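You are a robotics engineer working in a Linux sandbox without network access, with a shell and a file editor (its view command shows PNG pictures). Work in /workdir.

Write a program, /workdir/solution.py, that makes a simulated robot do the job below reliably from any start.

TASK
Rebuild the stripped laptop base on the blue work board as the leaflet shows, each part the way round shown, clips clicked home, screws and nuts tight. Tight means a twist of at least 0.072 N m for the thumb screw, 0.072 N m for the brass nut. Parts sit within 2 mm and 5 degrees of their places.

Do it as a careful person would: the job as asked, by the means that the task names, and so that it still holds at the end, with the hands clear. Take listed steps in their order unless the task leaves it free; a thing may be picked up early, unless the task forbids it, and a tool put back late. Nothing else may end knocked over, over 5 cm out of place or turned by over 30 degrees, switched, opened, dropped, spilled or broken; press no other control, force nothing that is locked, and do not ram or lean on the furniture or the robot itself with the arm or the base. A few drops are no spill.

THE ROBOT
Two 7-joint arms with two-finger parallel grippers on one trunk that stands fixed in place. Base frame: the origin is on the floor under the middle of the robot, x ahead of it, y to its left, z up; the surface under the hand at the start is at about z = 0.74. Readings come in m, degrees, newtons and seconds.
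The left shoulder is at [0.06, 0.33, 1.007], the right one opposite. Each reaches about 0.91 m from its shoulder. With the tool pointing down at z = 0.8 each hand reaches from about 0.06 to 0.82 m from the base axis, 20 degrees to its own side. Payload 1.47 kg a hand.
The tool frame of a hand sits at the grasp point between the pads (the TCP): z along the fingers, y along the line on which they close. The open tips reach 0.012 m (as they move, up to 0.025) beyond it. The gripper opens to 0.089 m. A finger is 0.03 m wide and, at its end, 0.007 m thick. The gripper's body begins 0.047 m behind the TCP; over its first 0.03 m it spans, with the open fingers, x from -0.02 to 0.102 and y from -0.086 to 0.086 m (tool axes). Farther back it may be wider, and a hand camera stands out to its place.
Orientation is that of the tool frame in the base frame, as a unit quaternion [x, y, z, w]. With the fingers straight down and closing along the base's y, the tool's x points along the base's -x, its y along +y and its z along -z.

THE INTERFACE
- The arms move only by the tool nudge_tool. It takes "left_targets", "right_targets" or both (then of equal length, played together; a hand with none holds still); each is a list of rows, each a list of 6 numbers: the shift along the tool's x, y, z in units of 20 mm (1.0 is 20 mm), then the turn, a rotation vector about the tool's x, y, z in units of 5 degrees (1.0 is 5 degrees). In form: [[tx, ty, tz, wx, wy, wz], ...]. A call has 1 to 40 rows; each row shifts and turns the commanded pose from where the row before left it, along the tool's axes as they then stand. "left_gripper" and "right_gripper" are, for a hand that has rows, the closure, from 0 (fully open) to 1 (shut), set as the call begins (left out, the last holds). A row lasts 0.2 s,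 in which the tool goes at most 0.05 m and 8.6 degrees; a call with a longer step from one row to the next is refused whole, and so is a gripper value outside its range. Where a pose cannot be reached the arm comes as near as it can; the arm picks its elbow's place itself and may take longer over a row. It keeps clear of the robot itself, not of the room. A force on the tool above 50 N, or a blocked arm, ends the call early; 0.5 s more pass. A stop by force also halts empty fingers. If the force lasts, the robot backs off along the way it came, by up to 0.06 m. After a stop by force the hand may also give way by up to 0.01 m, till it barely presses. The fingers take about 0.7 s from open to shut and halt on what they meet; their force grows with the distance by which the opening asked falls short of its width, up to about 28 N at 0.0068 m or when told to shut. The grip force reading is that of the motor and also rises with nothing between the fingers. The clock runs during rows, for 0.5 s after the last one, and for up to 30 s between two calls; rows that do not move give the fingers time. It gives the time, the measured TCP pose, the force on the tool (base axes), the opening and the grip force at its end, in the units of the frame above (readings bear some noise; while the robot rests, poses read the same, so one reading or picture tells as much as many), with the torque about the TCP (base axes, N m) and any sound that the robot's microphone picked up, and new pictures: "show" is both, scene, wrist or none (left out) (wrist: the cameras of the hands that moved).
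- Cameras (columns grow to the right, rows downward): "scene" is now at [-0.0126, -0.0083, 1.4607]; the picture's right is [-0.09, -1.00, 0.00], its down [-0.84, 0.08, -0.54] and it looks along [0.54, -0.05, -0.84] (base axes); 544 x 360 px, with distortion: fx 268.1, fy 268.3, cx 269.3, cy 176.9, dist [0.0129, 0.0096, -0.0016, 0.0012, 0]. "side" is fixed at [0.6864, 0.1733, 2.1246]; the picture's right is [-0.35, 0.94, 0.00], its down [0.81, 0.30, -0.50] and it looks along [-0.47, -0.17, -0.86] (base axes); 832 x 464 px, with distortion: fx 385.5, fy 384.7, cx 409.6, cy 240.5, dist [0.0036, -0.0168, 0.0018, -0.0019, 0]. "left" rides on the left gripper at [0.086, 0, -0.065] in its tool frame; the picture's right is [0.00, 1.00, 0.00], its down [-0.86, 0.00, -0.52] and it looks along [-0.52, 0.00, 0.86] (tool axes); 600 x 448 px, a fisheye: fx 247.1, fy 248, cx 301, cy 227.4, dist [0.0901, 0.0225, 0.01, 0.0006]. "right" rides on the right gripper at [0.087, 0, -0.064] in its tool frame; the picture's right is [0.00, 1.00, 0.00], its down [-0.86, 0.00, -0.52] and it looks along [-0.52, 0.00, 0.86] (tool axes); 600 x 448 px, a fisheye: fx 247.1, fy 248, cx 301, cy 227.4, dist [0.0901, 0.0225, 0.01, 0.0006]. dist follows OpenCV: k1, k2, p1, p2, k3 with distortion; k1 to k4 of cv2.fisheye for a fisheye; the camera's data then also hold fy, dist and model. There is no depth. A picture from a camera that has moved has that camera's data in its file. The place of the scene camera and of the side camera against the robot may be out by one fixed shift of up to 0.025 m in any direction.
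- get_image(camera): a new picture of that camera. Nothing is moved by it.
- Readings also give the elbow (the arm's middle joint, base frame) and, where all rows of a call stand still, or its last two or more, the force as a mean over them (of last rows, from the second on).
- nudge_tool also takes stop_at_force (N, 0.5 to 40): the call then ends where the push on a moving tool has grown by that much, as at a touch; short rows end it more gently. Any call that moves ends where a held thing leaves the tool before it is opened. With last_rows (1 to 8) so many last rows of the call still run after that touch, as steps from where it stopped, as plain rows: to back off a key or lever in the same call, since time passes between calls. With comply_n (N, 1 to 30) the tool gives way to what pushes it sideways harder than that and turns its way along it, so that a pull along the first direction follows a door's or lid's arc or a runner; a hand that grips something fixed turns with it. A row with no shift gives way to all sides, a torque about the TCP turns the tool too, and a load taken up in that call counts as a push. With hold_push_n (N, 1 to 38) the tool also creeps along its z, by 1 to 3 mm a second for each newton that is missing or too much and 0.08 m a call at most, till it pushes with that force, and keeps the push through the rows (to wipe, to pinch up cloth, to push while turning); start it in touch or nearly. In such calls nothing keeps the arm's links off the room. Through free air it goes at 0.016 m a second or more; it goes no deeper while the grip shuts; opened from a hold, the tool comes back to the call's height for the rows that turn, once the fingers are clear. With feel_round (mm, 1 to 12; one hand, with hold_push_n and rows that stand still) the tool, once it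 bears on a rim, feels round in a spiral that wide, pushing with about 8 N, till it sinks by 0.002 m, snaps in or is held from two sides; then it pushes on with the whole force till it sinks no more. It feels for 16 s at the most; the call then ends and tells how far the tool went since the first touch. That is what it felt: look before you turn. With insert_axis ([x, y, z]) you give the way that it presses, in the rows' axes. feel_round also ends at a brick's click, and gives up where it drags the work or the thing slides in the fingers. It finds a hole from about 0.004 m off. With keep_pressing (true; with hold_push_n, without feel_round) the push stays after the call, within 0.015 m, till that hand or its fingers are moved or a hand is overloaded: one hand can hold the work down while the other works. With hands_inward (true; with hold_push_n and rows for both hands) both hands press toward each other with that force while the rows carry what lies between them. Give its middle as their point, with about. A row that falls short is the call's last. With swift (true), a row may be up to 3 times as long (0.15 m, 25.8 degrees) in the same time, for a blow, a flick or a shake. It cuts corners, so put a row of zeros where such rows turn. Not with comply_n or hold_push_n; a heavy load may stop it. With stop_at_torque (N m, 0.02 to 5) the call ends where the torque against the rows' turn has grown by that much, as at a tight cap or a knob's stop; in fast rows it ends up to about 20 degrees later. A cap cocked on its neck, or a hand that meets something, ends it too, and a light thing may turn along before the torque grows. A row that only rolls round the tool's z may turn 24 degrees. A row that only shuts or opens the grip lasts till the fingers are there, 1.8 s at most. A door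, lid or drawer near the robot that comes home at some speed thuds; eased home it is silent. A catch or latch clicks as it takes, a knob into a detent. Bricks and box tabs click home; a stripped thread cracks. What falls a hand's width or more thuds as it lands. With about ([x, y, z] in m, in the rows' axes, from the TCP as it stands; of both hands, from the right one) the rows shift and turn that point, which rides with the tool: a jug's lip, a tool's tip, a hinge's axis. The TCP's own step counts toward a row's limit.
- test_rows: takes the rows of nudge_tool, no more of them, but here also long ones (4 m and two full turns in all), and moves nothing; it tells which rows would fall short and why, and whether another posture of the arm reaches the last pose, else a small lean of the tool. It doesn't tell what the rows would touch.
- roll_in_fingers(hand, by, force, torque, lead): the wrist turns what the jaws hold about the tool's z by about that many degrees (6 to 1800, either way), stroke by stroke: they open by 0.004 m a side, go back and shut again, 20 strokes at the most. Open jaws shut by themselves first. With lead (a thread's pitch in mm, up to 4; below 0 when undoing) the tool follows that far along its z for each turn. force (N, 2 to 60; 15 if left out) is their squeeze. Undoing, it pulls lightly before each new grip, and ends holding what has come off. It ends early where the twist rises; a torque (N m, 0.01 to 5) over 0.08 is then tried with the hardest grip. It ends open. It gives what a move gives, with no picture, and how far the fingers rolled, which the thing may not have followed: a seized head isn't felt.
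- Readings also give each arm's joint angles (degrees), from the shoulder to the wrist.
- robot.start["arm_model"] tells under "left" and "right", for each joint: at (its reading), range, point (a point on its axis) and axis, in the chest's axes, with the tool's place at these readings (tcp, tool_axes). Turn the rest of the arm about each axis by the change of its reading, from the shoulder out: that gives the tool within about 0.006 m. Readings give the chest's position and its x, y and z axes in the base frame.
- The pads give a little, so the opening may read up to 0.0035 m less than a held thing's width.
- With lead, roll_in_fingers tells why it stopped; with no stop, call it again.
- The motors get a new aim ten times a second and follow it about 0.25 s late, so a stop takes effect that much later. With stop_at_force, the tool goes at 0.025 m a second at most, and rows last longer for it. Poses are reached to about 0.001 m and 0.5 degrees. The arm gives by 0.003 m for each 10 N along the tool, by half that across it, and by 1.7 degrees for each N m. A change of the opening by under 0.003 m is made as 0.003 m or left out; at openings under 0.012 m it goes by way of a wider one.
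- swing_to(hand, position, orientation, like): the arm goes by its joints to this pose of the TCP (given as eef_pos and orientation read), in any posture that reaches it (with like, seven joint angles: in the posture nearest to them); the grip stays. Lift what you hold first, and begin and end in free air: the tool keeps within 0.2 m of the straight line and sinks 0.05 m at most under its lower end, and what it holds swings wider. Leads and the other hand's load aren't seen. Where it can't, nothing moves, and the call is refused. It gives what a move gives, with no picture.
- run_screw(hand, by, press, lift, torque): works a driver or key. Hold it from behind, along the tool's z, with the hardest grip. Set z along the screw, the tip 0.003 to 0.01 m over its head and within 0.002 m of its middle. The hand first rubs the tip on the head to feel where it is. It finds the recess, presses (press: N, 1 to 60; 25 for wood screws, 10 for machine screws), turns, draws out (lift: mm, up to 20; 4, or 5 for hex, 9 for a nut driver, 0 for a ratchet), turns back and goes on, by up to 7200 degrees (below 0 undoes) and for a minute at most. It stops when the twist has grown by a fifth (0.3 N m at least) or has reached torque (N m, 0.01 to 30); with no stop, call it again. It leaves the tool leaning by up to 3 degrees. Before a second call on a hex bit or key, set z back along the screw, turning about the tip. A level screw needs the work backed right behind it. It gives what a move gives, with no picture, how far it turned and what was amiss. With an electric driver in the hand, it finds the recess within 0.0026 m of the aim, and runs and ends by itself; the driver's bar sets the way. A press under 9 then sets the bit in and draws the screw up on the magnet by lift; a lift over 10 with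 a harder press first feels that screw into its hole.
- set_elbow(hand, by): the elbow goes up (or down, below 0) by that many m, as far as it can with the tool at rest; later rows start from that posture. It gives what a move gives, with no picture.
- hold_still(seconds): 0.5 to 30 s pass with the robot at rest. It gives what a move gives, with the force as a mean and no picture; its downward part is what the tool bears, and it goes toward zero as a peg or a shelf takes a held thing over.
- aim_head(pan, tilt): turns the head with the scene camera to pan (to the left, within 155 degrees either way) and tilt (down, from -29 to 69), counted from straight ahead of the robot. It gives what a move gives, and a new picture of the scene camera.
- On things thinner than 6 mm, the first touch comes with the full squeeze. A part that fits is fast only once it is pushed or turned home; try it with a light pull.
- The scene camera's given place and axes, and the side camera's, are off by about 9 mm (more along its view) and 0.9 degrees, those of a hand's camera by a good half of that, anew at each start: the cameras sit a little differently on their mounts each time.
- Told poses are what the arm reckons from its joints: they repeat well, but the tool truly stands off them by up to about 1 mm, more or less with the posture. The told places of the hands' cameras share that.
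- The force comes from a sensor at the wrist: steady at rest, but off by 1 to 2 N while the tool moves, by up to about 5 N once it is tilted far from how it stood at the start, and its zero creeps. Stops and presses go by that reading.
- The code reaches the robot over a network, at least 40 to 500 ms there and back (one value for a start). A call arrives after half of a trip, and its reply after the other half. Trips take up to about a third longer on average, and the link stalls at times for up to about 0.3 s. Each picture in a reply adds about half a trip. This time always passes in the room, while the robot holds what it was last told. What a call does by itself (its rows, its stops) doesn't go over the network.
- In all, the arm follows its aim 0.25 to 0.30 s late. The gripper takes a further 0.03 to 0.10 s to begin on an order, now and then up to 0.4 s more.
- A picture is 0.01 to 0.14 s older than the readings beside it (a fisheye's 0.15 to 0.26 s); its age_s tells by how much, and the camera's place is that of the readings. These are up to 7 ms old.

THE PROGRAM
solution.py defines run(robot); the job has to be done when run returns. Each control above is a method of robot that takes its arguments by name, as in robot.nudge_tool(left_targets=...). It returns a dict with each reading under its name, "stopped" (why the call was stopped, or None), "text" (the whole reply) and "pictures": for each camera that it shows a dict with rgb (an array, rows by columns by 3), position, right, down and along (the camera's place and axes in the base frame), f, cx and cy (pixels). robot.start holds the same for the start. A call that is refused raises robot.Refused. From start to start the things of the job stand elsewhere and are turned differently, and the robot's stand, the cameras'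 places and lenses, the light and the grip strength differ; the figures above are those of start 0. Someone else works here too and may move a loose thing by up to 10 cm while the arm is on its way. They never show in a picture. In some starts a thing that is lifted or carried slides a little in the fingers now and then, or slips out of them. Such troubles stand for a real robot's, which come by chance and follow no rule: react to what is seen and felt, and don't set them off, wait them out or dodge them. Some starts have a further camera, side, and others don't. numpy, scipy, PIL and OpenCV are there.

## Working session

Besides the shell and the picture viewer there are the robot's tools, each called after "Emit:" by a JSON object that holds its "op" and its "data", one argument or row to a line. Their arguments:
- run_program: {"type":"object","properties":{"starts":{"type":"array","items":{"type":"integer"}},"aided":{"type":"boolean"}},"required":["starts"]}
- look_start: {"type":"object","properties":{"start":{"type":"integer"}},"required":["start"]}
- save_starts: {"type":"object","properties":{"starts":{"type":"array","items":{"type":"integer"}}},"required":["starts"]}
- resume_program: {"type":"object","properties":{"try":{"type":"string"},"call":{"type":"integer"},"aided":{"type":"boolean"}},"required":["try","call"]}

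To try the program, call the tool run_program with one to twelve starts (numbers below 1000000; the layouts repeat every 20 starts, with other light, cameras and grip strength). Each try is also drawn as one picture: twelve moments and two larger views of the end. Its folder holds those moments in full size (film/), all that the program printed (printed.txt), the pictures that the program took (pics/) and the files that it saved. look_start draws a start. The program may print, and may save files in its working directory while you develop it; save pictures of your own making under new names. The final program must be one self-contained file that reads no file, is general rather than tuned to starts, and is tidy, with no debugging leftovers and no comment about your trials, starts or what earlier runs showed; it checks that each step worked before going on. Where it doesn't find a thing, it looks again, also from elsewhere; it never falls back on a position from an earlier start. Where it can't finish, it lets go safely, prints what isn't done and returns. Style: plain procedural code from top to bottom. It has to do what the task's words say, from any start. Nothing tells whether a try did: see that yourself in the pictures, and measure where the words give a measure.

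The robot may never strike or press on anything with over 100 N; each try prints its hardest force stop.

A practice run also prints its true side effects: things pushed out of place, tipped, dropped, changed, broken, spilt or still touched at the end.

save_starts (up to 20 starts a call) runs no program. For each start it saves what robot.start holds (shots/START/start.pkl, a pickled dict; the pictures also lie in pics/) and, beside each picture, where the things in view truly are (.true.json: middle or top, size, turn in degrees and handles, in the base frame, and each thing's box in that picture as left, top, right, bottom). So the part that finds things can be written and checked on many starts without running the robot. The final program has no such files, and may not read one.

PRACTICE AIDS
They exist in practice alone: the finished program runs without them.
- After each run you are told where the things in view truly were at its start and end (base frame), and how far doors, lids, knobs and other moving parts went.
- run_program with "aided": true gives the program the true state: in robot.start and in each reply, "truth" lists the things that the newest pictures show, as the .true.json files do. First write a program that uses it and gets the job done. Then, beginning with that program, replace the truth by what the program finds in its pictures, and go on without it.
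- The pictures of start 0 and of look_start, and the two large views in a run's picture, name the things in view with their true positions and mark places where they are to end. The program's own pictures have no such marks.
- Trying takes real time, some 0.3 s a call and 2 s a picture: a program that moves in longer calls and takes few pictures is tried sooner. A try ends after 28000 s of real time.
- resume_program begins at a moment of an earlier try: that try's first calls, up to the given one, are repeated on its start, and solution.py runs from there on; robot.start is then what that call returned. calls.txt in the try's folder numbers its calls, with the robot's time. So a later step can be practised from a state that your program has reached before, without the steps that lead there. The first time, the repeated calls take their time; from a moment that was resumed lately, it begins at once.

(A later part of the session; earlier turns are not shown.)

Emit:
{"op": "run_program", "data": {
  "starts": [320,321,323,324,325,330,333,334,335,336,337,339]
}}

```text
start 320: the program ran to its end; ended at 1471 s after 692 calls; force stops 0; side effects: none; picture: runs/042_start320/film.png
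truly, at the start (base frame, m): laptop speaker middle [0.382, 0.252, 0.754], turned -95.0 degrees; laptop speaker middle [0.452, 0.357, 0.754], turned -94.0 degrees; red port card middle [0.425, 0.125, 0.76], turned -90.0 degrees; orange switch card middle [0.418, 0.265, 0.76], turned -90.0 degrees; laptop mainboard middle [0.558, -0.37, 0.77], turned -90.0 degrees; socket processor middle [0.335, -0.152, 0.757], turned -90.0 degrees; laptop heat sink middle [0.41, -0.315, 0.761], turned -90.0 degrees; laptop fan middle [0.351, -0.508, 0.753], turned 88.0 degrees; power jack middle [0.312, 0.243, 0.754], turned -163.0 degrees; small drive middle [0.51, 0.135, 0.752], turned -90.0 degrees; thumb screw middle [0.487, 0.357, 0.754], turned 87.0 degrees; thumb screw middle [0.281, 0.273, 0.746], turned -34.0 degrees; brass nut middle [0.485, -0.466, 0.753], turned -30.0 degrees; brass nut middle [0.314, -0.292, 0.753], turned -47.0 degrees; laptop memory middle [0.335, 0.038, 0.758], turned -90.0 degrees; laptop memory middle [0.335, -0.064, 0.758], turned -90.0 degrees
truly, at the end (base frame, m): laptop speaker middle [0.4, 0.02, 0.757], turned -90.0 degrees; laptop speaker middle [0.4, -0.18, 0.757], turned -90.0 degrees; red port card middle [0.465, 0.054, 0.76], turned -90.0 degrees; orange switch card middle [0.525, 0.005, 0.76], turned -90.0 degrees; laptop mainboard middle [0.471, -0.138, 0.766], turned -90.0 degrees; socket processor middle [0.481, -0.173, 0.764], turned -90.0 degrees; laptop heat sink middle [0.523, -0.182, 0.763], turned -89.0 degrees; laptop fan middle [0.552, -0.184, 0.756], turned -90.0 degrees; power jack middle [0.526, 0.058, 0.758], turned -90.0 degrees; small drive middle [0.468, 0.0, 0.757], turned -90.0 degrees; thumb screw middle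 [0.518, -0.146, 0.762], turned 170.0 degrees; thumb screw middle [0.426, -0.058, 0.762], turned -127.0 degrees; brass nut middle [0.481, -0.2, 0.774], turned -107.0 degrees; brass nut middle [0.481, -0.144, 0.774], turned -55.0 degrees; laptop memory middle [0.443, -0.1, 0.764], turned -90.0 degrees; laptop memory middle [0.495, -0.1, 0.764], turned -90.0 degrees
All parts are fitted.

start 321: the program ran to its end; ended at 2011 s after 853 calls; force stops 0; side effects: none; picture: runs/042_start321/film.png
truly, at the start (base frame, m): laptop speaker middle [0.269, 0.43, 0.754], turned -172.0 degrees; laptop speaker middle [0.386, 0.306, 0.754], turned -166.0 degrees; red port card middle [0.375, 0.225, 0.76], turned -90.0 degrees; orange switch card middle [0.368, 0.365, 0.76], turned -90.0 degrees; laptop mainboard middle [0.508, -0.27, 0.77], turned -90.0 degrees; socket processor middle [0.285, -0.052, 0.757], turned -90.0 degrees; laptop heat sink middle [0.36, -0.215, 0.761], turned -90.0 degrees; laptop fan middle [0.385, -0.335, 0.753], turned -90.0 degrees; power jack middle [0.248, 0.181, 0.754], turned -6.0 degrees; small drive middle [0.46, 0.235, 0.752], turned -90.0 degrees; thumb screw middle [0.244, 0.301, 0.754], turned 142.0 degrees; thumb screw middle [0.474, 0.423, 0.754], turned 148.0 degrees; brass nut middle [0.321, -0.434, 0.745], turned 152.0 degrees; brass nut middle [0.27, -0.175, 0.753], turned 100.0 degrees; laptop memory middle [0.285, 0.138, 0.758], turned -90.0 degrees; laptop memory middle [0.285, 0.036, 0.758], turned -90.0 degrees
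truly, at the end (base frame, m): laptop speaker middle [0.35, -0.08, 0.757], turned 90.0 degrees; laptop speaker middle [0.351, 0.12, 0.757], turned 90.0 degrees; red port card middle [0.416, 0.154, 0.76], turned -90.0 degrees; orange switch card middle [0.476, 0.105, 0.76], turned -90.0 degrees; laptop mainboard middle [0.422, -0.038, 0.766], turned -90.0 degrees; socket processor middle [0.431, -0.073, 0.764], turned -90.0 degrees; laptop heat sink middle [0.474, -0.082, 0.763], turned -90.0 degrees; laptop fan middle [0.503, -0.084, 0.756], turned -90.0 degrees; power jack middle [0.476, 0.158, 0.758], turned -91.0 degrees; small drive middle [0.418, 0.1, 0.757], turned -90.0 degrees; thumb screw middle [0.376, 0.042, 0.762], turned 112.0 degrees; thumb screw middle [0.468, -0.046, 0.762], turned 146.0 degrees; brass nut middle [0.432, -0.1, 0.774], turned 140.0 degrees; brass nut middle [0.432, -0.044, 0.774], turned 83.0 degrees; laptop memory middle [0.394, 0.0, 0.764], turned -90.0 degrees; laptop memory middle [0.446, 0.0, 0.764], turned -90.0 degrees
All parts are fitted.

start 323: the program ran to its end; ended at 1715 s after 769 calls; force stops 2, the hardest at 50 N; side effects: none; picture: runs/042_start323/film.png
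truly, at the start (base frame, m): laptop speaker middle [0.629, 0.496, 0.754], turned 82.0 degrees; laptop speaker middle [0.564, 0.511, 0.754], turned -122.0 degrees; red port card middle [0.525, 0.325, 0.76], turned -90.0 degrees; orange switch card middle [0.518, 0.465, 0.76], turned -90.0 degrees; laptop mainboard middle [0.658, -0.17, 0.77], turned -90.0 degrees; socket processor middle [0.435, 0.048, 0.757], turned -90.0 degrees; laptop heat sink middle [0.44, -0.098, 0.753], turned -83.0 degrees; laptop fan middle [0.452, -0.328, 0.752], turned -173.0 degrees; power jack middle [0.455, 0.354, 0.754], turned -26.0 degrees; small drive middle [0.61, 0.335, 0.752], turned -90.0 degrees; thumb screw middle [0.46, 0.542, 0.754], turned -95.0 degrees; thumb screw middle [0.437, 0.472, 0.754], turned -30.0 degrees; brass nut middle [0.392, -0.202, 0.753], turned -45.0 degrees; brass nut middle [0.54, -0.317, 0.753], turned 150.0 degrees; laptop memory middle [0.435, 0.238, 0.758], turned -90.0 degrees; laptop memory middle [0.435, 0.136, 0.758], turned -90.0 degrees
truly, at the end (base frame, m): laptop speaker middle [0.5, 0.02, 0.757], turned 90.0 degrees; laptop speaker middle [0.5, 0.22, 0.757], turned -90.0 degrees; red port card middle [0.565, 0.254, 0.76], turned -90.0 degrees; orange switch card middle [0.625, 0.205, 0.76], turned -91.0 degrees; laptop mainboard middle [0.571, 0.062, 0.766], turned -90.0 degrees; socket processor middle [0.582, 0.028, 0.764], turned -90.0 degrees; laptop heat sink middle [0.623, 0.019, 0.763], turned -90.0 degrees; laptop fan middle [0.652, 0.017, 0.756], turned -90.0 degrees; power jack middle [0.626, 0.259, 0.758], turned -90.0 degrees; small drive middle [0.568, 0.201, 0.757], turned -90.0 degrees; thumb screw middle [0.618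, 0.055, 0.762], turned 136.0 degrees; thumb screw middle [0.526, 0.143, 0.762], turned 145.0 degrees; brass nut middle [0.581, 0.056, 0.774], turned -167.0 degrees; brass nut middle [0.581, 0.0, 0.774], turned 131.0 degrees; laptop memory middle [0.543, 0.1, 0.764], turned -90.0 degrees; laptop memory middle [0.595, 0.1, 0.764], turned -90.0 degrees
All parts are fitted.

start 324: the program ran to its end; ended at 1381 s after 547 calls; force stops 0; side effects: none; picture: runs/042_start324/film.png
truly, at the start (base frame, m): laptop speaker middle [0.254, 0.327, 0.754], turned 42.0 degrees; laptop speaker middle [0.266, 0.414, 0.754], turned -129.0 degrees; red port card middle [0.375, 0.275, 0.76], turned -90.0 degrees; orange switch card middle [0.368, 0.415, 0.76], turned -90.0 degrees; laptop mainboard middle [0.508, -0.22, 0.77], turned -90.0 degrees; socket processor middle [0.285, -0.002, 0.757], turned -90.0 degrees; laptop heat sink middle [0.334, -0.176, 0.761], turned -82.0 degrees; laptop fan middle [0.306, -0.351, 0.753], turned 27.0 degrees; power jack middle [0.223, 0.189, 0.748], turned -170.0 degrees; small drive middle [0.46, 0.285, 0.752], turned -90.0 degrees; thumb screw middle [0.408, 0.479, 0.754], turned -18.0 degrees; thumb screw middle [0.338, 0.359, 0.754], turned -57.0 degrees; brass nut middle [0.434, -0.359, 0.753], turned 80.0 degrees; brass nut middle [0.25, -0.07, 0.753], turned 111.0 degrees; laptop memory middle [0.285, 0.188, 0.758], turned -90.0 degrees; laptop memory middle [0.285, 0.086, 0.758], turned -90.0 degrees
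truly, at the end (base frame, m): laptop speaker middle [0.35, 0.17, 0.757], turned 90.0 degrees; laptop speaker middle [0.35, -0.03, 0.757], turned 90.0 degrees; red port card middle [0.415, 0.204, 0.76], turned -90.0 degrees; orange switch card middle [0.475, 0.155, 0.76], turned -90.0 degrees; laptop mainboard middle [0.508, -0.22, 0.77], turned -90.0 degrees; socket processor middle [0.285, -0.002, 0.757], turned -90.0 degrees; laptop heat sink middle [0.334, -0.176, 0.761], turned -82.0 degrees; laptop fan middle [0.503, -0.034, 0.756], turned -90.0 degrees; power jack middle [0.399, -0.151, 0.756], turned 4.0 degrees; small drive middle [0.418, 0.15, 0.757], turned -90.0 degrees; thumb screw middle [0.41, -0.14, 0.754], turned 24.0 degrees; thumb screw middle [0.433, 0.369, 0.754], turned 180.0 degrees; brass nut middle [0.434, -0.359, 0.753], turned 80.0 degrees; brass nut middle [0.25, -0.07, 0.753], turned 111.0 degrees; laptop memory middle [0.285, 0.188, 0.758], turned -90.0 degrees; laptop memory middle [0.285, 0.086, 0.758], turned -90.0 degrees
Not done: jack, mainboard, screw, screw, processor, heat sink, nut, nut, memory, memory, cell, radio card, battery

start 325: the program crashed; ended at 1930 s after 912 calls; force stops 0; side effects: none; picture: runs/042_start325/film.png
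truly, at the start (base frame, m): laptop speaker middle [0.501, 0.513, 0.754], turned 149.0 degrees; laptop speaker middle [0.575, 0.468, 0.754], turned 75.0 degrees; red port card middle [0.475, 0.275, 0.76], turned -90.0 degrees; orange switch card middle [0.468, 0.415, 0.76], turned -90.0 degrees; laptop mainboard middle [0.608, -0.22, 0.77], turned -90.0 degrees; socket processor middle [0.385, -0.002, 0.757], turned -90.0 degrees; laptop heat sink middle [0.381, -0.164, 0.753], turned -176.0 degrees; laptop fan middle [0.486, -0.177, 0.753], turned 138.0 degrees; power jack middle [0.324, 0.327, 0.747], turned 67.0 degrees; small drive middle [0.56, 0.285, 0.752], turned -90.0 degrees; thumb screw middle [0.395, 0.434, 0.754], turned 36.0 degrees; thumb screw middle [0.556, 0.406, 0.754], turned -40.0 degrees; brass nut middle [0.39, -0.321, 0.753], turned 8.0 degrees; brass nut middle [0.501, -0.365, 0.753], turned -102.0 degrees; laptop memory middle [0.385, 0.188, 0.758], turned -90.0 degrees; laptop memory middle [0.385, 0.086, 0.758], turned -90.0 degrees
truly, at the end (base frame, m): laptop speaker middle [0.452, -0.029, 0.758], turned 90.0 degrees; laptop speaker middle [0.452, 0.171, 0.758], turned 90.0 degrees; red port card middle [0.517, 0.204, 0.763], turned -90.0 degrees; orange switch card middle [0.577, 0.155, 0.764], turned -90.0 degrees; laptop mainboard middle [0.523, 0.012, 0.769], turned -90.0 degrees; socket processor middle [0.533, -0.022, 0.767], turned -90.0 degrees; laptop heat sink middle [0.576, -0.032, 0.767], turned -89.0 degrees; laptop fan middle [0.605, -0.033, 0.761], turned -90.0 degrees; power jack middle [0.578, 0.209, 0.762], turned -90.0 degrees; small drive middle [0.52, 0.151, 0.759], turned -90.0 degrees; thumb screw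 middle [0.57, 0.005, 0.766], turned 135.0 degrees; thumb screw middle [0.478, 0.093, 0.763], turned -115.0 degrees; brass nut middle [0.533, -0.05, 0.777], turned -164.0 degrees; laptop memory middle [0.495, 0.05, 0.766], turned -90.0 degrees; laptop memory middle [0.547, 0.05, 0.767], turned -90.0 degrees; radio card middle [0.49, -0.014, 0.765], turned -90.0 degrees
solution.py:442: RuntimeWarning: Mean of empty slice.
  pixel = np.linalg.norm(start.mean(0) - eye) / view["f"]
  ret = um.true_divide(
Traceback (most recent call last):
  File "solution.py", line 2459, in run
    while steps and do_step(steps[0]):
                    ~~~~~~~^^^^^^^^^^
  File "solution.py", line 2422, in do_step
    plan = approach(thing, seat_of(step))
  File "solution.py", line 1918, in approach
    views = size_up(thing, hand, tool)
  File "solution.py", line 1878, in size_up
    sighting = examine(thing, views)
  File "solution.py", line 1206, in examine
    sightings += [rated(name, pose, judges, [3, 3, 3, 7, 7, 7], (6, 6, 2.5, 1.5)) for pose in tumbled(thing, views, 14)]
                  ~~~~~^^^^^^^^^^^^^^^^^^^^^^^^^^^^^^^^^^^^^^^^^^^^^^^^^^^^^^^^^^
  File "solution.py", line 1147, in rated
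    pose, agreement = fit(shape_of(name, pose), pose, views, spreads, reaches, blockers=board_before(name, pose))
                      ~~~^^^^^^^^^^^^^^^^^^^^^^^^^^^^^^^^^^^^^^^^^^^^^^^^^^^^^^^^^^^^^^^^^^^^^^^^^^^^^^^^^^^^^^^^
  File "solution.py", line 544, in fit
    values, agreement = adjust(lambda v: [(solids, moved(v), view, blockers) for view in views], spreads, reaches)
                        ~~~~~~^^^^^^^^^^^^^^^^^^^^^^^^^^^^^^^^^^^^^^^^^^^^^^^^^^^^^^^^^^^^^^^^^^^^^^^^^^^^^^^^^^^^
  File "solution.py", line 508, in adjust
    edges = edge_strengths(solids, pose, view, reach + 1, blockers)
  File "solution.py", line 458, in edge_strengths
    points, along, aside, before, after = outline(solids, pose, view, blockers)
                                          ~~~~~~~^^^^^^^^^^^^^^^^^^^^^^^^^^^^^^
  File "solution.py", line 443, in outline
    steps = np.arange(0.3 * pixel, lengths.sum(), max(1.2 * pixel, lengths.sum() / (2 * most)))
ValueError: arange: cannot compute length

start 330: the program ran to its end; ended at 1753 s after 749 calls; force stops 0; side effects: none; picture: runs/042_start330/film.png
truly, at the start (base frame, m): laptop speaker middle [0.405, 0.319, 0.754], turned 123.0 degrees; laptop speaker middle [0.538, 0.294, 0.754], turned 17.0 degrees; red port card middle [0.525, 0.225, 0.76], turned -90.0 degrees; orange switch card middle [0.518, 0.365, 0.76], turned -90.0 degrees; laptop mainboard middle [0.658, -0.27, 0.77], turned -90.0 degrees; socket processor middle [0.435, -0.052, 0.757], turned -90.0 degrees; laptop heat sink middle [0.51, -0.215, 0.761], turned -90.0 degrees; laptop fan middle [0.386, -0.238, 0.752], turned -131.0 degrees; power jack middle [0.392, 0.193, 0.754], turned -29.0 degrees; small drive middle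 [0.61, 0.235, 0.752], turned -90.0 degrees; thumb screw middle [0.66, 0.44, 0.754], turned -76.0 degrees; thumb screw middle [0.449, 0.427, 0.754], turned -97.0 degrees; brass nut middle [0.469, -0.387, 0.753], turned 39.0 degrees; brass nut middle [0.51, -0.295, 0.753], turned 171.0 degrees; laptop memory middle [0.435, 0.138, 0.758], turned -90.0 degrees; laptop memory middle [0.435, 0.036, 0.758], turned -90.0 degrees
truly, at the end (base frame, m): laptop speaker middle [0.499, -0.08, 0.757], turned 90.0 degrees; laptop speaker middle [0.5, 0.12, 0.757], turned 90.0 degrees; red port card middle [0.565, 0.154, 0.76], turned -90.0 degrees; orange switch card middle [0.625, 0.105, 0.76], turned -90.0 degrees; laptop mainboard middle [0.571, -0.038, 0.766], turned -90.0 degrees; socket processor middle [0.581, -0.073, 0.764], turned -90.0 degrees; laptop heat sink middle [0.623, -0.081, 0.763], turned -90.0 degrees; laptop fan middle [0.652, -0.084, 0.756], turned -90.0 degrees; power jack middle [0.625, 0.159, 0.758], turned -90.0 degrees; small drive middle [0.567, 0.1, 0.757], turned -90.0 degrees; thumb screw middle [0.617, -0.046, 0.762], turned -172.0 degrees; thumb screw middle [0.525, 0.042, 0.762], turned -115.0 degrees; brass nut middle [0.581, -0.1, 0.774], turned -29.0 degrees; brass nut middle [0.581, -0.044, 0.774], turned 103.0 degrees; laptop memory middle [0.543, 0.0, 0.764], turned -90.0 degrees; laptop memory middle [0.595, 0.0, 0.764], turned -90.0 degrees
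All parts are fitted.

start 333: the program ran to its end; ended at 1681 s after 744 calls; force stops 0; side effects: none; picture: runs/042_start333/film.png
truly, at the start (base frame, m): laptop speaker middle [0.387, 0.357, 0.754], turned 0.0 degrees; laptop speaker middle [0.311, 0.276, 0.754], turned -53.0 degrees; red port card middle [0.375, 0.125, 0.76], turned -90.0 degrees; orange switch card middle [0.368, 0.265, 0.76], turned -90.0 degrees; laptop mainboard middle [0.508, -0.37, 0.77], turned -90.0 degrees; socket processor middle [0.285, -0.152, 0.757], turned -90.0 degrees; laptop heat sink middle [0.36, -0.315, 0.761], turned -90.0 degrees; laptop fan middle [0.342, -0.525, 0.752], turned 162.0 degrees; power jack middle [0.48, 0.249, 0.754], turned -150.0 degrees; small drive middle [0.46, 0.135, 0.752], turned -90.0 degrees; thumb screw middle [0.247, -0.044, 0.754], turned -87.0 degrees; thumb screw middle [0.398, 0.196, 0.754], turned -108.0 degrees; brass nut middle [0.369, -0.399, 0.753], turned 177.0 degrees; brass nut middle [0.233, -0.417, 0.745], turned -124.0 degrees; laptop memory middle [0.285, 0.038, 0.758], turned -90.0 degrees; laptop memory middle [0.285, -0.064, 0.758], turned -90.0 degrees
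truly, at the end (base frame, m): laptop speaker middle [0.35, -0.18, 0.757], turned -90.0 degrees; laptop speaker middle [0.35, 0.02, 0.757], turned -90.0 degrees; red port card middle [0.415, 0.054, 0.76], turned -90.0 degrees; orange switch card middle [0.475, 0.005, 0.76], turned -90.0 degrees; laptop mainboard middle [0.422, -0.138, 0.766], turned -90.0 degrees; socket processor middle [0.431, -0.173, 0.764], turned -90.0 degrees; laptop heat sink middle [0.474, -0.182, 0.763], turned -89.0 degrees; laptop fan middle [0.503, -0.184, 0.756], turned -90.0 degrees; power jack middle [0.476, 0.059, 0.758], turned -90.0 degrees; small drive middle [0.418, 0.0, 0.757], turned -90.0 degrees; thumb screw middle [0.376, -0.058, 0.762], turned -128.0 degrees; thumb screw middle [0.468, -0.146, 0.762], turned -166.0 degrees; brass nut middle [0.432, -0.144, 0.774], turned 113.0 degrees; brass nut middle [0.432, -0.2, 0.774], turned 135.0 degrees; laptop memory middle [0.394, -0.1, 0.764], turned -90.0 degrees; laptop memory middle [0.446, -0.1, 0.764], turned -90.0 degrees
All parts are fitted.

start 334: the program ran to its end; ended at 1951 s after 755 calls; force stops 0; side effects: none; picture: runs/042_start334/film.png
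truly, at the start (base frame, m): laptop speaker middle [0.391, 0.41, 0.754], turned 38.0 degrees; laptop speaker middle [0.526, 0.313, 0.754], turned 73.0 degrees; red port card middle [0.475, 0.225, 0.76], turned -90.0 degrees; orange switch card middle [0.468, 0.365, 0.76], turned -90.0 degrees; laptop mainboard middle [0.608, -0.27, 0.77], turned -90.0 degrees; socket processor middle [0.385, -0.052, 0.757], turned -90.0 degrees; laptop heat sink middle [0.418, -0.211, 0.759], turned 62.0 degrees; laptop fan middle [0.458, -0.431, 0.751], turned -150.0 degrees; power jack middle [0.329, 0.319, 0.746], turned 99.0 degrees; small drive middle [0.56, 0.235, 0.752], turned -90.0 degrees; thumb screw middle [0.342, 0.083, 0.754], turned -90.0 degrees; thumb screw middle [0.532, 0.457, 0.754], turned -12.0 degrees; brass nut middle [0.329, -0.367, 0.745], turned -41.0 degrees; brass nut middle [0.416, -0.295, 0.753], turned 11.0 degrees; laptop memory middle [0.385, 0.138, 0.758], turned -90.0 degrees; laptop memory middle [0.385, 0.036, 0.758], turned -90.0 degrees
truly, at the end (base frame, m): laptop speaker middle [0.449, -0.08, 0.757], turned -90.0 degrees; laptop speaker middle [0.45, 0.12, 0.757], turned 90.0 degrees; red port card middle [0.515, 0.154, 0.76], turned -90.0 degrees; orange switch card middle [0.575, 0.105, 0.76], turned -90.0 degrees; laptop mainboard middle [0.522, -0.038, 0.766], turned -90.0 degrees; socket processor middle [0.531, -0.073, 0.764], turned -90.0 degrees; laptop heat sink middle [0.573, -0.082, 0.763], turned -89.0 degrees; laptop fan middle [0.602, -0.084, 0.756], turned -90.0 degrees; power jack middle [0.576, 0.158, 0.758], turned -90.0 degrees; small drive middle [0.518, 0.1, 0.757], turned -90.0 degrees; thumb screw middle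 [0.476, 0.042, 0.762], turned -126.0 degrees; thumb screw middle [0.568, -0.046, 0.762], turned 158.0 degrees; brass nut middle [0.531, -0.1, 0.774], turned -141.0 degrees; brass nut middle [0.532, -0.044, 0.774], turned -61.0 degrees; laptop memory middle [0.494, 0.0, 0.764], turned -90.0 degrees; laptop memory middle [0.546, 0.0, 0.764], turned -90.0 degrees
All parts are fitted.

start 335: the program ran to its end; ended at 1905 s after 733 calls; force stops 1, the hardest at 50 N; side effects: none; picture: runs/042_start335/film.png
truly, at the start (base frame, m): laptop speaker middle [0.44, 0.387, 0.754], turned 1.0 degrees; laptop speaker middle [0.373, 0.289, 0.748], turned 87.0 degrees; red port card middle [0.525, 0.225, 0.76], turned -90.0 degrees; orange switch card middle [0.518, 0.365, 0.76], turned -90.0 degrees; laptop mainboard middle [0.658, -0.27, 0.77], turned -90.0 degrees; socket processor middle [0.435, -0.052, 0.757], turned -90.0 degrees; laptop heat sink middle [0.485, -0.215, 0.761], turned -67.0 degrees; laptop fan middle [0.517, -0.349, 0.753], turned -39.0 degrees; power jack middle [0.641, 0.421, 0.754], turned 61.0 degrees; small drive middle [0.609, 0.248, 0.752], turned -13.0 degrees; thumb screw middle [0.613, 0.454, 0.754], turned -128.0 degrees; thumb screw middle [0.45, 0.439, 0.754], turned 136.0 degrees; brass nut middle [0.413, -0.298, 0.753], turned 101.0 degrees; brass nut middle [0.482, -0.419, 0.753], turned 75.0 degrees; laptop memory middle [0.435, 0.138, 0.758], turned -90.0 degrees; laptop memory middle [0.435, 0.036, 0.758], turned -90.0 degrees
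truly, at the end (base frame, m): laptop speaker middle [0.5, -0.08, 0.757], turned -90.0 degrees; laptop speaker middle [0.5, 0.12, 0.757], turned -90.0 degrees; red port card middle [0.565, 0.154, 0.76], turned -90.0 degrees; orange switch card middle [0.624, 0.105, 0.76], turned -90.0 degrees; laptop mainboard middle [0.572, -0.039, 0.766], turned -90.0 degrees; socket processor middle [0.582, -0.073, 0.764], turned -90.0 degrees; laptop heat sink middle [0.623, -0.081, 0.763], turned -90.0 degrees; laptop fan middle [0.652, -0.084, 0.756], turned -90.0 degrees; power jack middle [0.625, 0.158, 0.758], turned -90.0 degrees; small drive middle [0.568, 0.1, 0.757], turned -90.0 degrees; thumb screw middle [0.618, -0.046, 0.762], turned -164.0 degrees; thumb screw middle [0.526, 0.042, 0.762], turned -145.0 degrees; brass nut middle [0.582, -0.045, 0.774], turned 54.0 degrees; brass nut middle [0.582, -0.101, 0.774], turned -1.0 degrees; laptop memory middle [0.543, -0.001, 0.764], turned -90.0 degrees; laptop memory middle [0.595, -0.001, 0.764], turned -90.0 degrees
All parts are fitted.

start 336: the program ran to its end; ended at 2039 s after 875 calls; force stops 0; side effects: none; picture: runs/042_start336/film.png
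truly, at the start (base frame, m): laptop speaker middle [0.561, 0.351, 0.754], turned -59.0 degrees; laptop speaker middle [0.392, 0.036, 0.754], turned -78.0 degrees; red port card middle [0.525, 0.125, 0.76], turned -90.0 degrees; orange switch card middle [0.518, 0.265, 0.76], turned -90.0 degrees; laptop mainboard middle [0.658, -0.37, 0.77], turned -90.0 degrees; socket processor middle [0.435, -0.152, 0.757], turned -90.0 degrees; laptop heat sink middle [0.51, -0.315, 0.761], turned -90.0 degrees; laptop fan middle [0.385, -0.323, 0.752], turned -54.0 degrees; power jack middle [0.426, 0.183, 0.754], turned 32.0 degrees; small drive middle [0.61, 0.135, 0.752], turned -90.0 degrees; thumb screw middle [0.481, 0.355, 0.754], turned -9.0 degrees; thumb screw middle [0.472, 0.097, 0.754], turned -9.0 degrees; brass nut middle [0.425, -0.428, 0.753], turned -68.0 degrees; brass nut middle [0.54, -0.403, 0.753], turned 64.0 degrees; laptop memory middle [0.435, 0.038, 0.758], turned -90.0 degrees; laptop memory middle [0.435, -0.064, 0.758], turned -90.0 degrees
truly, at the end (base frame, m): laptop speaker middle [0.501, -0.18, 0.757], turned -90.0 degrees; laptop speaker middle [0.501, 0.02, 0.757], turned -90.0 degrees; red port card middle [0.566, 0.054, 0.76], turned -90.0 degrees; orange switch card middle [0.626, 0.005, 0.76], turned -90.0 degrees; laptop mainboard middle [0.572, -0.138, 0.766], turned -90.0 degrees; socket processor middle [0.582, -0.173, 0.764], turned -90.0 degrees; laptop heat sink middle [0.623, -0.182, 0.763], turned -90.0 degrees; laptop fan middle [0.653, -0.184, 0.756], turned -90.0 degrees; power jack middle [0.627, 0.058, 0.758], turned -90.0 degrees; small drive middle [0.568, 0.0, 0.757], turned -90.0 degrees; thumb screw middle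 [0.618, -0.146, 0.762], turned 122.0 degrees; thumb screw middle [0.526, -0.058, 0.762], turned -176.0 degrees; brass nut middle [0.582, -0.2, 0.774], turned -154.0 degrees; brass nut middle [0.582, -0.144, 0.774], turned 7.0 degrees; laptop memory middle [0.544, -0.1, 0.764], turned -90.0 degrees; laptop memory middle [0.596, -0.1, 0.764], turned -90.0 degrees
All parts are fitted.

start 337: the program ran to its end; ended at 1661 s after 735 calls; force stops 0; side effects: none; picture: runs/042_start337/film.png
truly, at the start (base frame, m): laptop speaker middle [0.557, 0.467, 0.753], turned 109.0 degrees; laptop speaker middle [0.384, 0.285, 0.753], turned -120.0 degrees; red port card middle [0.525, 0.225, 0.76], turned -90.0 degrees; orange switch card middle [0.518, 0.365, 0.76], turned -90.0 degrees; laptop mainboard middle [0.658, -0.27, 0.77], turned -90.0 degrees; socket processor middle [0.435, -0.052, 0.757], turned -90.0 degrees; laptop heat sink middle [0.508, -0.212, 0.753], turned 74.0 degrees; laptop fan middle [0.47, -0.347, 0.753], turned -5.0 degrees; power jack middle [0.469, 0.254, 0.754], turned -46.0 degrees; small drive middle [0.61, 0.235, 0.752], turned -90.0 degrees; thumb screw middle [0.444, 0.419, 0.754], turned -81.0 degrees; thumb screw middle [0.587, 0.405, 0.754], turned -28.0 degrees; brass nut middle [0.375, -0.225, 0.745], turned -27.0 degrees; brass nut middle [0.499, -0.432, 0.745], turned -71.0 degrees; laptop memory middle [0.435, 0.138, 0.758], turned -90.0 degrees; laptop memory middle [0.435, 0.036, 0.758], turned -90.0 degrees
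truly, at the end (base frame, m): laptop speaker middle [0.5, -0.08, 0.757], turned 90.0 degrees; laptop speaker middle [0.5, 0.12, 0.757], turned -90.0 degrees; red port card middle [0.565, 0.154, 0.76], turned -90.0 degrees; orange switch card middle [0.625, 0.105, 0.76], turned -90.0 degrees; laptop mainboard middle [0.571, -0.038, 0.766], turned -90.0 degrees; socket processor middle [0.581, -0.072, 0.764], turned -90.0 degrees; laptop heat sink middle [0.623, -0.082, 0.763], turned -90.0 degrees; laptop fan middle [0.652, -0.084, 0.756], turned -90.0 degrees; power jack middle [0.626, 0.158, 0.758], turned -90.0 degrees; small drive middle [0.568, 0.1, 0.757], turned -90.0 degrees; thumb screw middle [0.618, -0.046, 0.762], turned 167.0 degrees; thumb screw middle [0.526, 0.042, 0.762], turned -109.0 degrees; brass nut middle [0.581, -0.044, 0.774], turned -126.0 degrees; brass nut middle [0.582, -0.1, 0.774], turned -129.0 degrees; laptop memory middle [0.543, 0.0, 0.764], turned -90.0 degrees; laptop memory middle [0.595, 0.0, 0.764], turned -90.0 degrees
All parts are fitted.

start 339: the program ran to its end; ended at 1732 s after 754 calls; force stops 0; side effects: none; picture: runs/042_start339/film.png
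truly, at the start (base frame, m): laptop speaker middle [0.385, 0.238, 0.754], turned 100.0 degrees; laptop speaker middle [0.339, 0.368, 0.754], turned -97.0 degrees; red port card middle [0.425, 0.175, 0.76], turned -90.0 degrees; orange switch card middle [0.418, 0.315, 0.76], turned -90.0 degrees; laptop mainboard middle [0.558, -0.32, 0.77], turned -90.0 degrees; socket processor middle [0.335, -0.102, 0.757], turned -90.0 degrees; laptop heat sink middle [0.41, -0.265, 0.761], turned -90.0 degrees; laptop fan middle [0.32, -0.464, 0.753], turned 48.0 degrees; power jack middle [0.304, 0.333, 0.754], turned 104.0 degrees; small drive middle [0.51, 0.185, 0.752], turned -90.0 degrees; thumb screw middle [0.293, 0.035, 0.754], turned 53.0 degrees; thumb screw middle [0.464, 0.258, 0.754], turned -87.0 degrees; brass nut middle [0.276, -0.259, 0.745], turned 33.0 degrees; brass nut middle [0.323, -0.233, 0.753], turned -75.0 degrees; laptop memory middle [0.335, 0.088, 0.758], turned -90.0 degrees; laptop memory middle [0.335, -0.014, 0.758], turned -90.0 degrees
truly, at the end (base frame, m): laptop speaker middle [0.4, 0.07, 0.757], turned 90.0 degrees; laptop speaker middle [0.399, -0.13, 0.757], turned -90.0 degrees; red port card middle [0.465, 0.104, 0.76], turned -90.0 degrees; orange switch card middle [0.525, 0.055, 0.76], turned -89.0 degrees; laptop mainboard middle [0.471, -0.089, 0.766], turned -90.0 degrees; socket processor middle [0.481, -0.123, 0.764], turned -90.0 degrees; laptop heat sink middle [0.523, -0.132, 0.763], turned -90.0 degrees; laptop fan middle [0.552, -0.134, 0.756], turned -90.0 degrees; power jack middle [0.526, 0.108, 0.758], turned -90.0 degrees; small drive middle [0.468, 0.05, 0.757], turned -90.0 degrees; thumb screw middle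 [0.426, -0.008, 0.762], turned -140.0 degrees; thumb screw middle [0.518, -0.096, 0.762], turned 134.0 degrees; brass nut middle [0.481, -0.151, 0.774], turned -71.0 degrees; brass nut middle [0.481, -0.095, 0.774], turned -162.0 degrees; laptop memory middle [0.443, -0.05, 0.764], turned -90.0 degrees; laptop memory middle [0.495, -0.051, 0.764], turned -90.0 degrees
All parts are fitted.
```

```bash
cd /workdir/runs; ls 042_start324 042_start324/pics | tr '\n' ' ' | cut -c1-2500; echo; ls 042_start325/pics | tr '\n' ' '
```

```text
042_start324: calls.txt film film.png pics printed.txt solution.py  042_start324/pics: 000_left.json 000_left.png 000_right.json 000_right.png 000_scene.json 000_scene.png 000_side.json 000_side.png 005_left.json 005_left.png 008_left.json 008_left.png 010_left.json 010_left.png 013_left.json 013_left.png 015_left.json 015_left.png 021_right.json 021_right.png 023_right.json 023_right.png 025_right.json 025_right.png 028_right.json 028_right.png 031_right.json 031_right.png 037_left.json 037_left.png 038_right.json 038_right.png 040_left.json 040_left.png 041_right.json 041_right.png 044_left.json 044_left.png 045_right.json 045_right.png 047_left.json 047_left.png 048_right.json 048_right.png 051_left.json 051_left.png 052_right.json 052_right.png 054_left.json 054_left.png 055_right.json 055_right.png 058_right.json 058_right.png 060_right.json 060_right.png 063_right.json 063_right.png 067_right.json 067_right.png 072_right.json 072_right.png 074_right.json 074_right.png 079_right.json 079_right.png 081_right.json 081_right.png 088_right.json 088_right.png 091_left.json 091_left.png 094_left.json 094_left.png 098_left.json 098_left.png 102_left.json 102_left.png 104_left.json 104_left.png 109_left.json 109_left.png 111_left.json 111_left.png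 113_left.json 113_left.png 116_left.json 116_left.png 118_left.json 118_left.png 123_left.json 123_left.png 126_left.json 126_left.png 129_left.json 129_left.png 133_left.json 133_left.png 138_left.json 138_left.png 140_left.json 140_left.png 142_left.json 142_left.png 144_left.json 144_left.png 149_left.json 149_left.png 152_left.json 152_left.png 154_left.json 154_left.png 159_left.json 159_left.png 161_left.json 161_left.png 167_left.json 167_left.png 169_left.json 169_left.png 171_left.json 171_left.png 175_left.json 175_left.png 179_left.json 179_left.png 181_left.json 181_left.png 185_left.json 185_left.png 187_left.json 187_left.png 190_left.json 190_left.png 192_left.json 192_left.png 194_left.json 194_left.png 198_left.json 198_left.png 201_left.json 201_left.png 204_left.json 204_left.png 208_left.json 208_left.png 210_left.json 210_left.png 212_left.json 212_left.png 214_left.json 214_left.png 217_left.json 217_left.png 219_left.json 219_left.png 221_left.json 221_left.png 223_left.json 223_left.png 227_left.json 227_left.png 229_left.json 229_left.png 231_left.json 231_left.png 233_left.json 233_left.png 236_left.json 236_left.png 238_left.json 238_left.png 240_left.json 240_left.png 242_left.json 242_le

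000_left.json 000_left.png 000_right.json 000_right.png 000_scene.json 000_scene.png 000_side.json 000_side.png 005_left.json 005_left.png 007_left.json 007_left.png 010_left.json 010_left.png 012_left.json 012_left.png 015_left.json 015_left.png 021_right.json 021_right.png 023_right.json 023_right.png 025_right.json 025_right.png 028_right.json 028_right.png 030_right.json 030_right.png 036_left.json 036_left.png 037_right.json 037_right.png 039_left.json 039_left.png 040_right.json 040_right.png 042_left.json 042_left.png 043_right.json 043_right.png 046_left.json 046_left.png 047_right.json 047_right.png 049_left.json 049_left.png 050_right.json 050_right.png 052_left.json 052_left.png 053_right.json 053_right.png 057_right.json 057_right.png 060_right.json 060_right.png 062_right.json 062_right.png 067_right.json 067_right.png 071_right.json 071_right.png 073_right.json 073_right.png 078_right.json 078_right.png 080_right.json 080_right.png 087_right.json 087_right.png 090_left.json 090_left.png 093_left.json 093_left.png 097_left.json 097_left.png 101_left.json 101_left.png 103_left.json 103_left.png 107_left.json 107_left.png 110_left.json 110_left.png 112_left.json 112_left.png 114_left.json 114_left.png 119_left.json 119_left.png 124_left.json 124_left.png 127_left.json 127_left.png 130_left.json 130_left.png 134_left.json 134_left.png 136_left.json 136_left.png 139_left.json 139_left.png 141_left.json 141_left.png 143_left.json 143_left.png 147_left.json 147_left.png 151_left.json 151_left.png 153_left.json 153_left.png 157_left.json 157_left.png 160_left.json 160_left.png 165_left.json 165_left.png 168_left.json 168_left.png 170_left.json 170_left.png 174_left.json 174_left.png 177_left.json 177_left.png 180_left.json 180_left.png 184_left.json 184_left.png 186_left.json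 186_left.png 188_left.json 188_left.png 191_left.json 191_left.png 193_left.json 193_left.png 197_left.json 197_left.png 200_left.json 200_left.png 202_left.json 202_left.png 207_left.json 207_left.png 209_left.json 209_left.png 211_left.json 211_left.png 213_left.json 213_left.png 215_left.json 215_left.png 218_left.json 218_left.png 220_left.json 220_left.png 222_left.json 222_left.png 225_left.json 225_left.png 229_left.json 229_left.png 236_right.json 236_right.png 238_right.json 238_right.png 242_right.json 242_right.png 256_left.json 256_left.png 259_left.json 259_left.png 261_left.json 261_left.png 265_left.json 265_left.png 268_left.json 268_left.png 270_left.json 270_left.png 277_left.json 277_left.png 280_left.json 280_left.png 285_left.json 285_left.png 288_right.json 288_right.png 290_right.json 290_right.png 295_right.json 295_right.png 298_right.json 298_right.png 300_right.json 300_right.png 304_right.json 304_right.png 306_right.json 306_right.png 308_right.json 308_right.png 312_left.json 312_left.png 314_left.json 314_left.png 318_left.json 318_left.png 323_right.json 323_right.png 326_left.json 326_left.png 329_left.json 329_left.png 331_left.json 331_left.png 333_left.json 333_left.png 337_left.json 337_left.png 344_left.json 344_left.png 347_left.json 347_left.png 349_left.json 349_left.png 353_left.json 353_left.png 359_right.json 359_right.png 361_right.json 361_right.png 366_right.json 366_right.png 374_right.json 374_right.png 376_right.json 376_right.png 416_right.json 416_right.png 419_left.json 419_left.png 421_left.json 421_left.png 423_left.json 423_left.png 425_left.json 425_left.png 428_right.json 428_right.png 431_left.json 431_left.png 433_left.json 433_left.png 436_left.json 436_left.png 443_left.json 443_left.png 445_left.json 445_left.png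 447_left.json 447_left.png 449_left.json 449_left.png 451_left.json 451_left.png 453_left.json 453_left.png 455_left.json 455_left.png 457_left.json 457_left.png 459_left.json 459_left.png 461_left.json 461_left.png 464_left.json 464_left.png 466_left.json 466_left.png 468_left.json 468_left.png 470_left.json 470_left.png 472_left.json 472_left.png 474_left.json 474_left.png 478_left.json 478_left.png 486_right.json 486_right.png 489_right.json 489_right.png 491_right.json 491_right.png 495_right.json 495_right.png 501_left.json 501_left.png 503_left.json 503_left.png 507_left.json 507_left.png 515_left.json 515_left.png 517_left.json 517_left.png 631_left.json 631_left.png 634_right.json 634_right.png 636_right.json 636_right.png 642_right.json 642_right.png 645_right.json 645_right.png 647_right.json 647_right.png 651_right.json 651_right.png 653_right.json 653_right.png 655_right.json 655_right.png 658_left.json 658_left.png 660_left.json 660_left.png 664_left.json 664_left.png 667_left.json 667_left.png 669_left.json 669_left.png 673_left.json 673_left.png 675_left.json 675_left.png 677_left.json 677_left.png 680_right.json 680_right.png 683_right.json 683_right.png 687_right.json 687_right.png 690_right.json 690_right.png 692_right.json 692_right.png 730_right.json 730_right.png 732_right.json 732_right.png 734_right.json 734_right.png 738_right.json 738_right.png 741_right.json 741_right.png 743_right.json 743_right.png 778_right.json 778_right.png 782_left.json 782_left.png 784_left.json 784_left.png 788_left.json 788_left.png 791_left.json 791_left.png 793_left.json 793_left.png 797_left.json 797_left.png 799_left.json 799_left.png 805_left.json 805_left.png 807_left.json 807_left.png 809_left.json 809_left.png 813_left.json 813_left.png 816_left.json 816_left.png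 818_left.json 818_left.png 822_left.json 822_left.png 824_left.json 824_left.png 829_left.json 829_left.png 831_left.json 831_left.png 834_left.json 834_left.png 839_left.json 839_left.png 842_left.json 842_left.png 844_left.json 844_left.png 848_left.json 848_left.png 850_left.json 850_left.png 855_left.json 855_left.png 858_right.json 858_right.png 860_right.json 860_right.png 865_right.json 865_right.png 868_right.json 868_right.png 870_right.json 870_right.png 874_right.json 874_right.png 876_right.json 876_right.png 881_right.json 881_right.png 884_left.json 884_left.png 886_left.json 886_left.png 890_left.json 890_left.png 894_left.json 894_left.png 896_left.json 896_left.png 902_left.json 902_left.png 904_left.json 904_left.png 906_left.json 906_left.png 908_left.json 908_left.png 910_left.json 910_left.png 914_left.json 914_left.png 920_left.json 920_left.png 922_left.json 922_left.png 924_left.json 924_left.png 926_left.json 926_left.png 928_left.json 928_left.png 930_left.json 930_left.png 932_left.json 932_left.png 934_left.json 934_left.png 938_left.json 938_left.png 944_left.json 944_left.png 946_left.json 946_left.png 948_left.json 948_left.png 950_left.json 950_left.png 952_left.json 952_left.png 954_left.json 954_left.png 956_left.json 956_left.png 958_left.json 958_left.png 963_left.json 963_left.png 970_right.json 970_right.png 973_left.json 973_left.png 975_left.json 975_left.png 
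```

View /workdir/runs/042_start324/film.png

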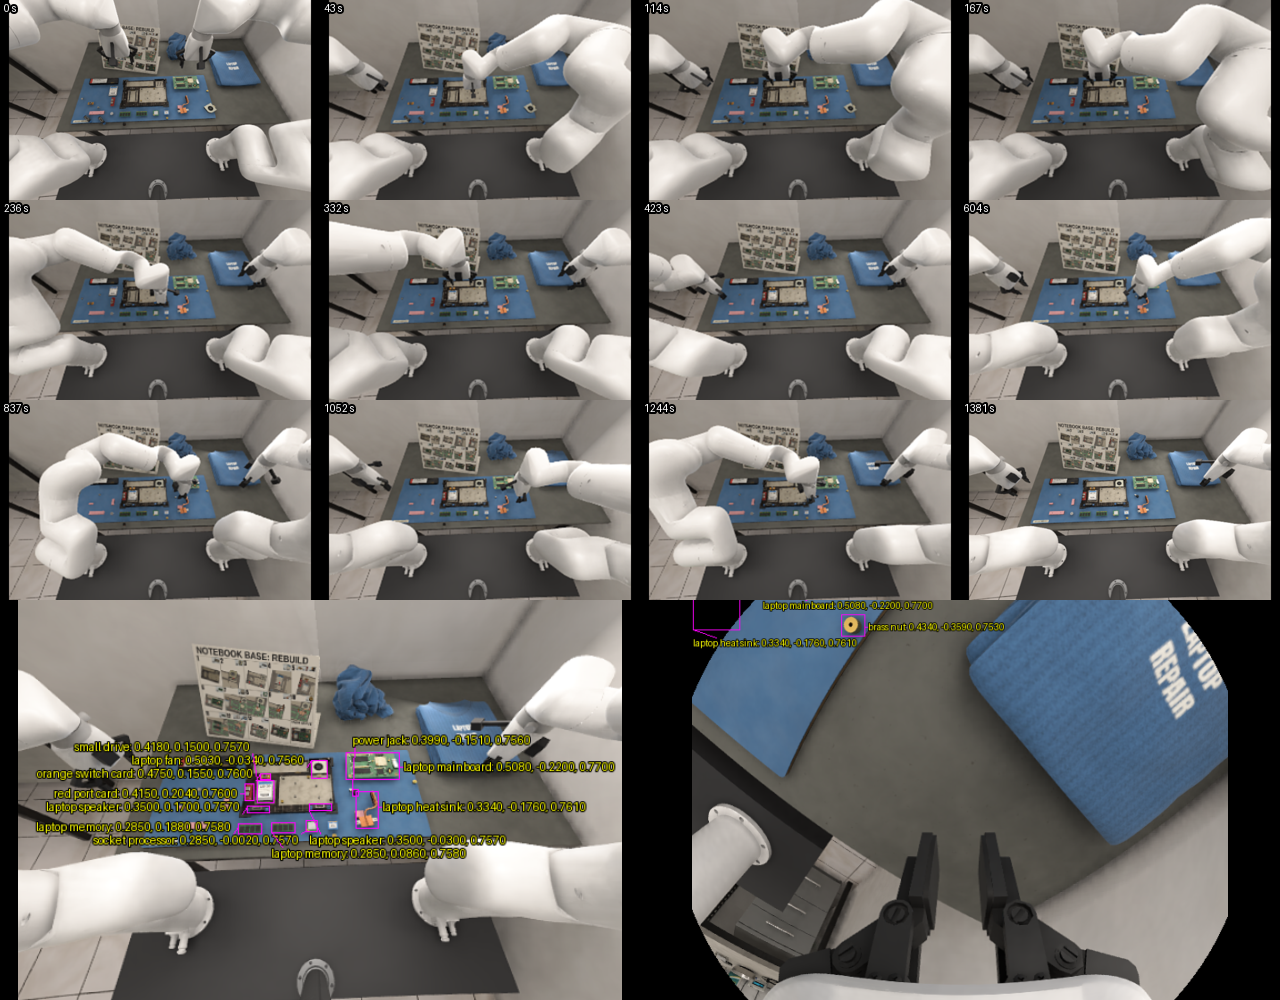

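View /workdir/runs/042_start325/film.png

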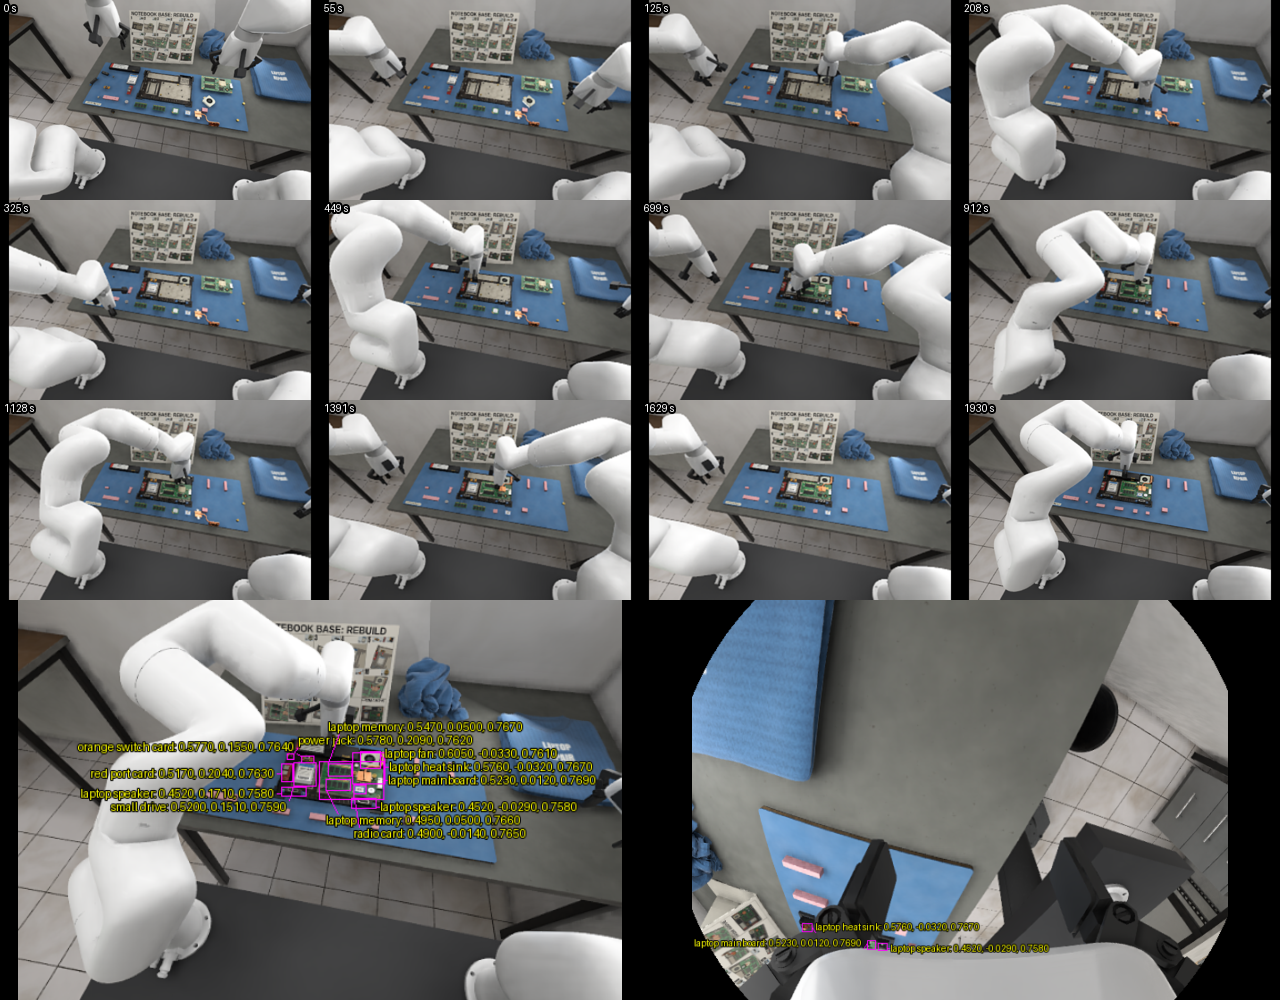

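```bash
cd /workdir/dev && cat > cs.py <<'EOF'
import sys,glob,os,cv2,numpy as np
run,lo,hi,out=sys.argv[1],int(sys.argv[2]),int(sys.argv[3]),sys.argv[4]
fs=sorted((int(os.path.basename(f).split('_')[0]),f) for f in glob.glob(f'/workdir/runs/{run}/pics/*.png'))
fs=[(n,f) for n,f in fs if lo<=n<=hi]; cols=int(sys.argv[5]) if len(sys.argv)>5 else 6
w=1920//cols; h=w*340//460; T=[]
for n,f in fs:
    t=cv2.resize(cv2.imread(f)[20:360,70:530],(w,h),interpolation=cv2.INTER_AREA); cv2.putText(t,os.path.basename(f)[:-4],(4,18),0,0.6,(0,255,255),2); T.append(t)
while len(T)%cols: T.append(T[0]*0)
cv2.imwrite(out,np.vstack([np.hstack(T[i:i+cols]) for i in range(0,len(T),cols)])); print(len(fs))
EOF
python cs.py 042_start325 884 990 /tmp/a.png; python cs.py 042_start324 194 290 /tmp/b.png; head -5 ../runs/042_start324/calls.txt; ls ../runs/042_start324/pics/*.png | sed 's/.*\///; s/_\(.\).*/\1/' | tr '\n' ' ' | cut -c300-
```

```text
32
34
1 3.9 s swing_to
2 6.6 s swing_to
3 10.5 s nudge_tool
4 10.8 s get_image
5 12.9 s nudge_tool
 171l 175l 179l 181l 185l 187l 190l 192l 194l 198l 201l 204l 208l 210l 212l 214l 217l 219l 221l 223l 227l 229l 231l 233l 236l 238l 240l 242l 245l 247l 253l 259r 262r 271l 273l 276l 278l 280l 282l 284l 288r 290r 292r 294r 296r 298r 301r 303r 305r 311r 317l 319l 329r 331r 333r 335r 337r 339r 342r 345l 347l 349l 351l 353l 356l 358l 360l 362l 371l 373l 375l 377l 379l 381l 384l 387r 389r 391r 393r 395r 397r 400r 403l 405l 407l 409l 411l 413l 415l 418l 421r 423r 425r 427r 429r 431r 434r 436r 438r 440r 445l 447l 451r 453r 455r 457r 459r 461r 463r 465r 467r 469r 471r 473r 475r 477r 479r 481r 484r 486r 488r 490r 493l 495l 497l 499l 501l 503l 505l 507l 509l 511l 514l 518l 524r 526r 530r 548l 550l 552l 554l 556l 558l 560l 564l 570r 572r 582l 584l 586l 588l 590l 592l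 595l 600l 
```

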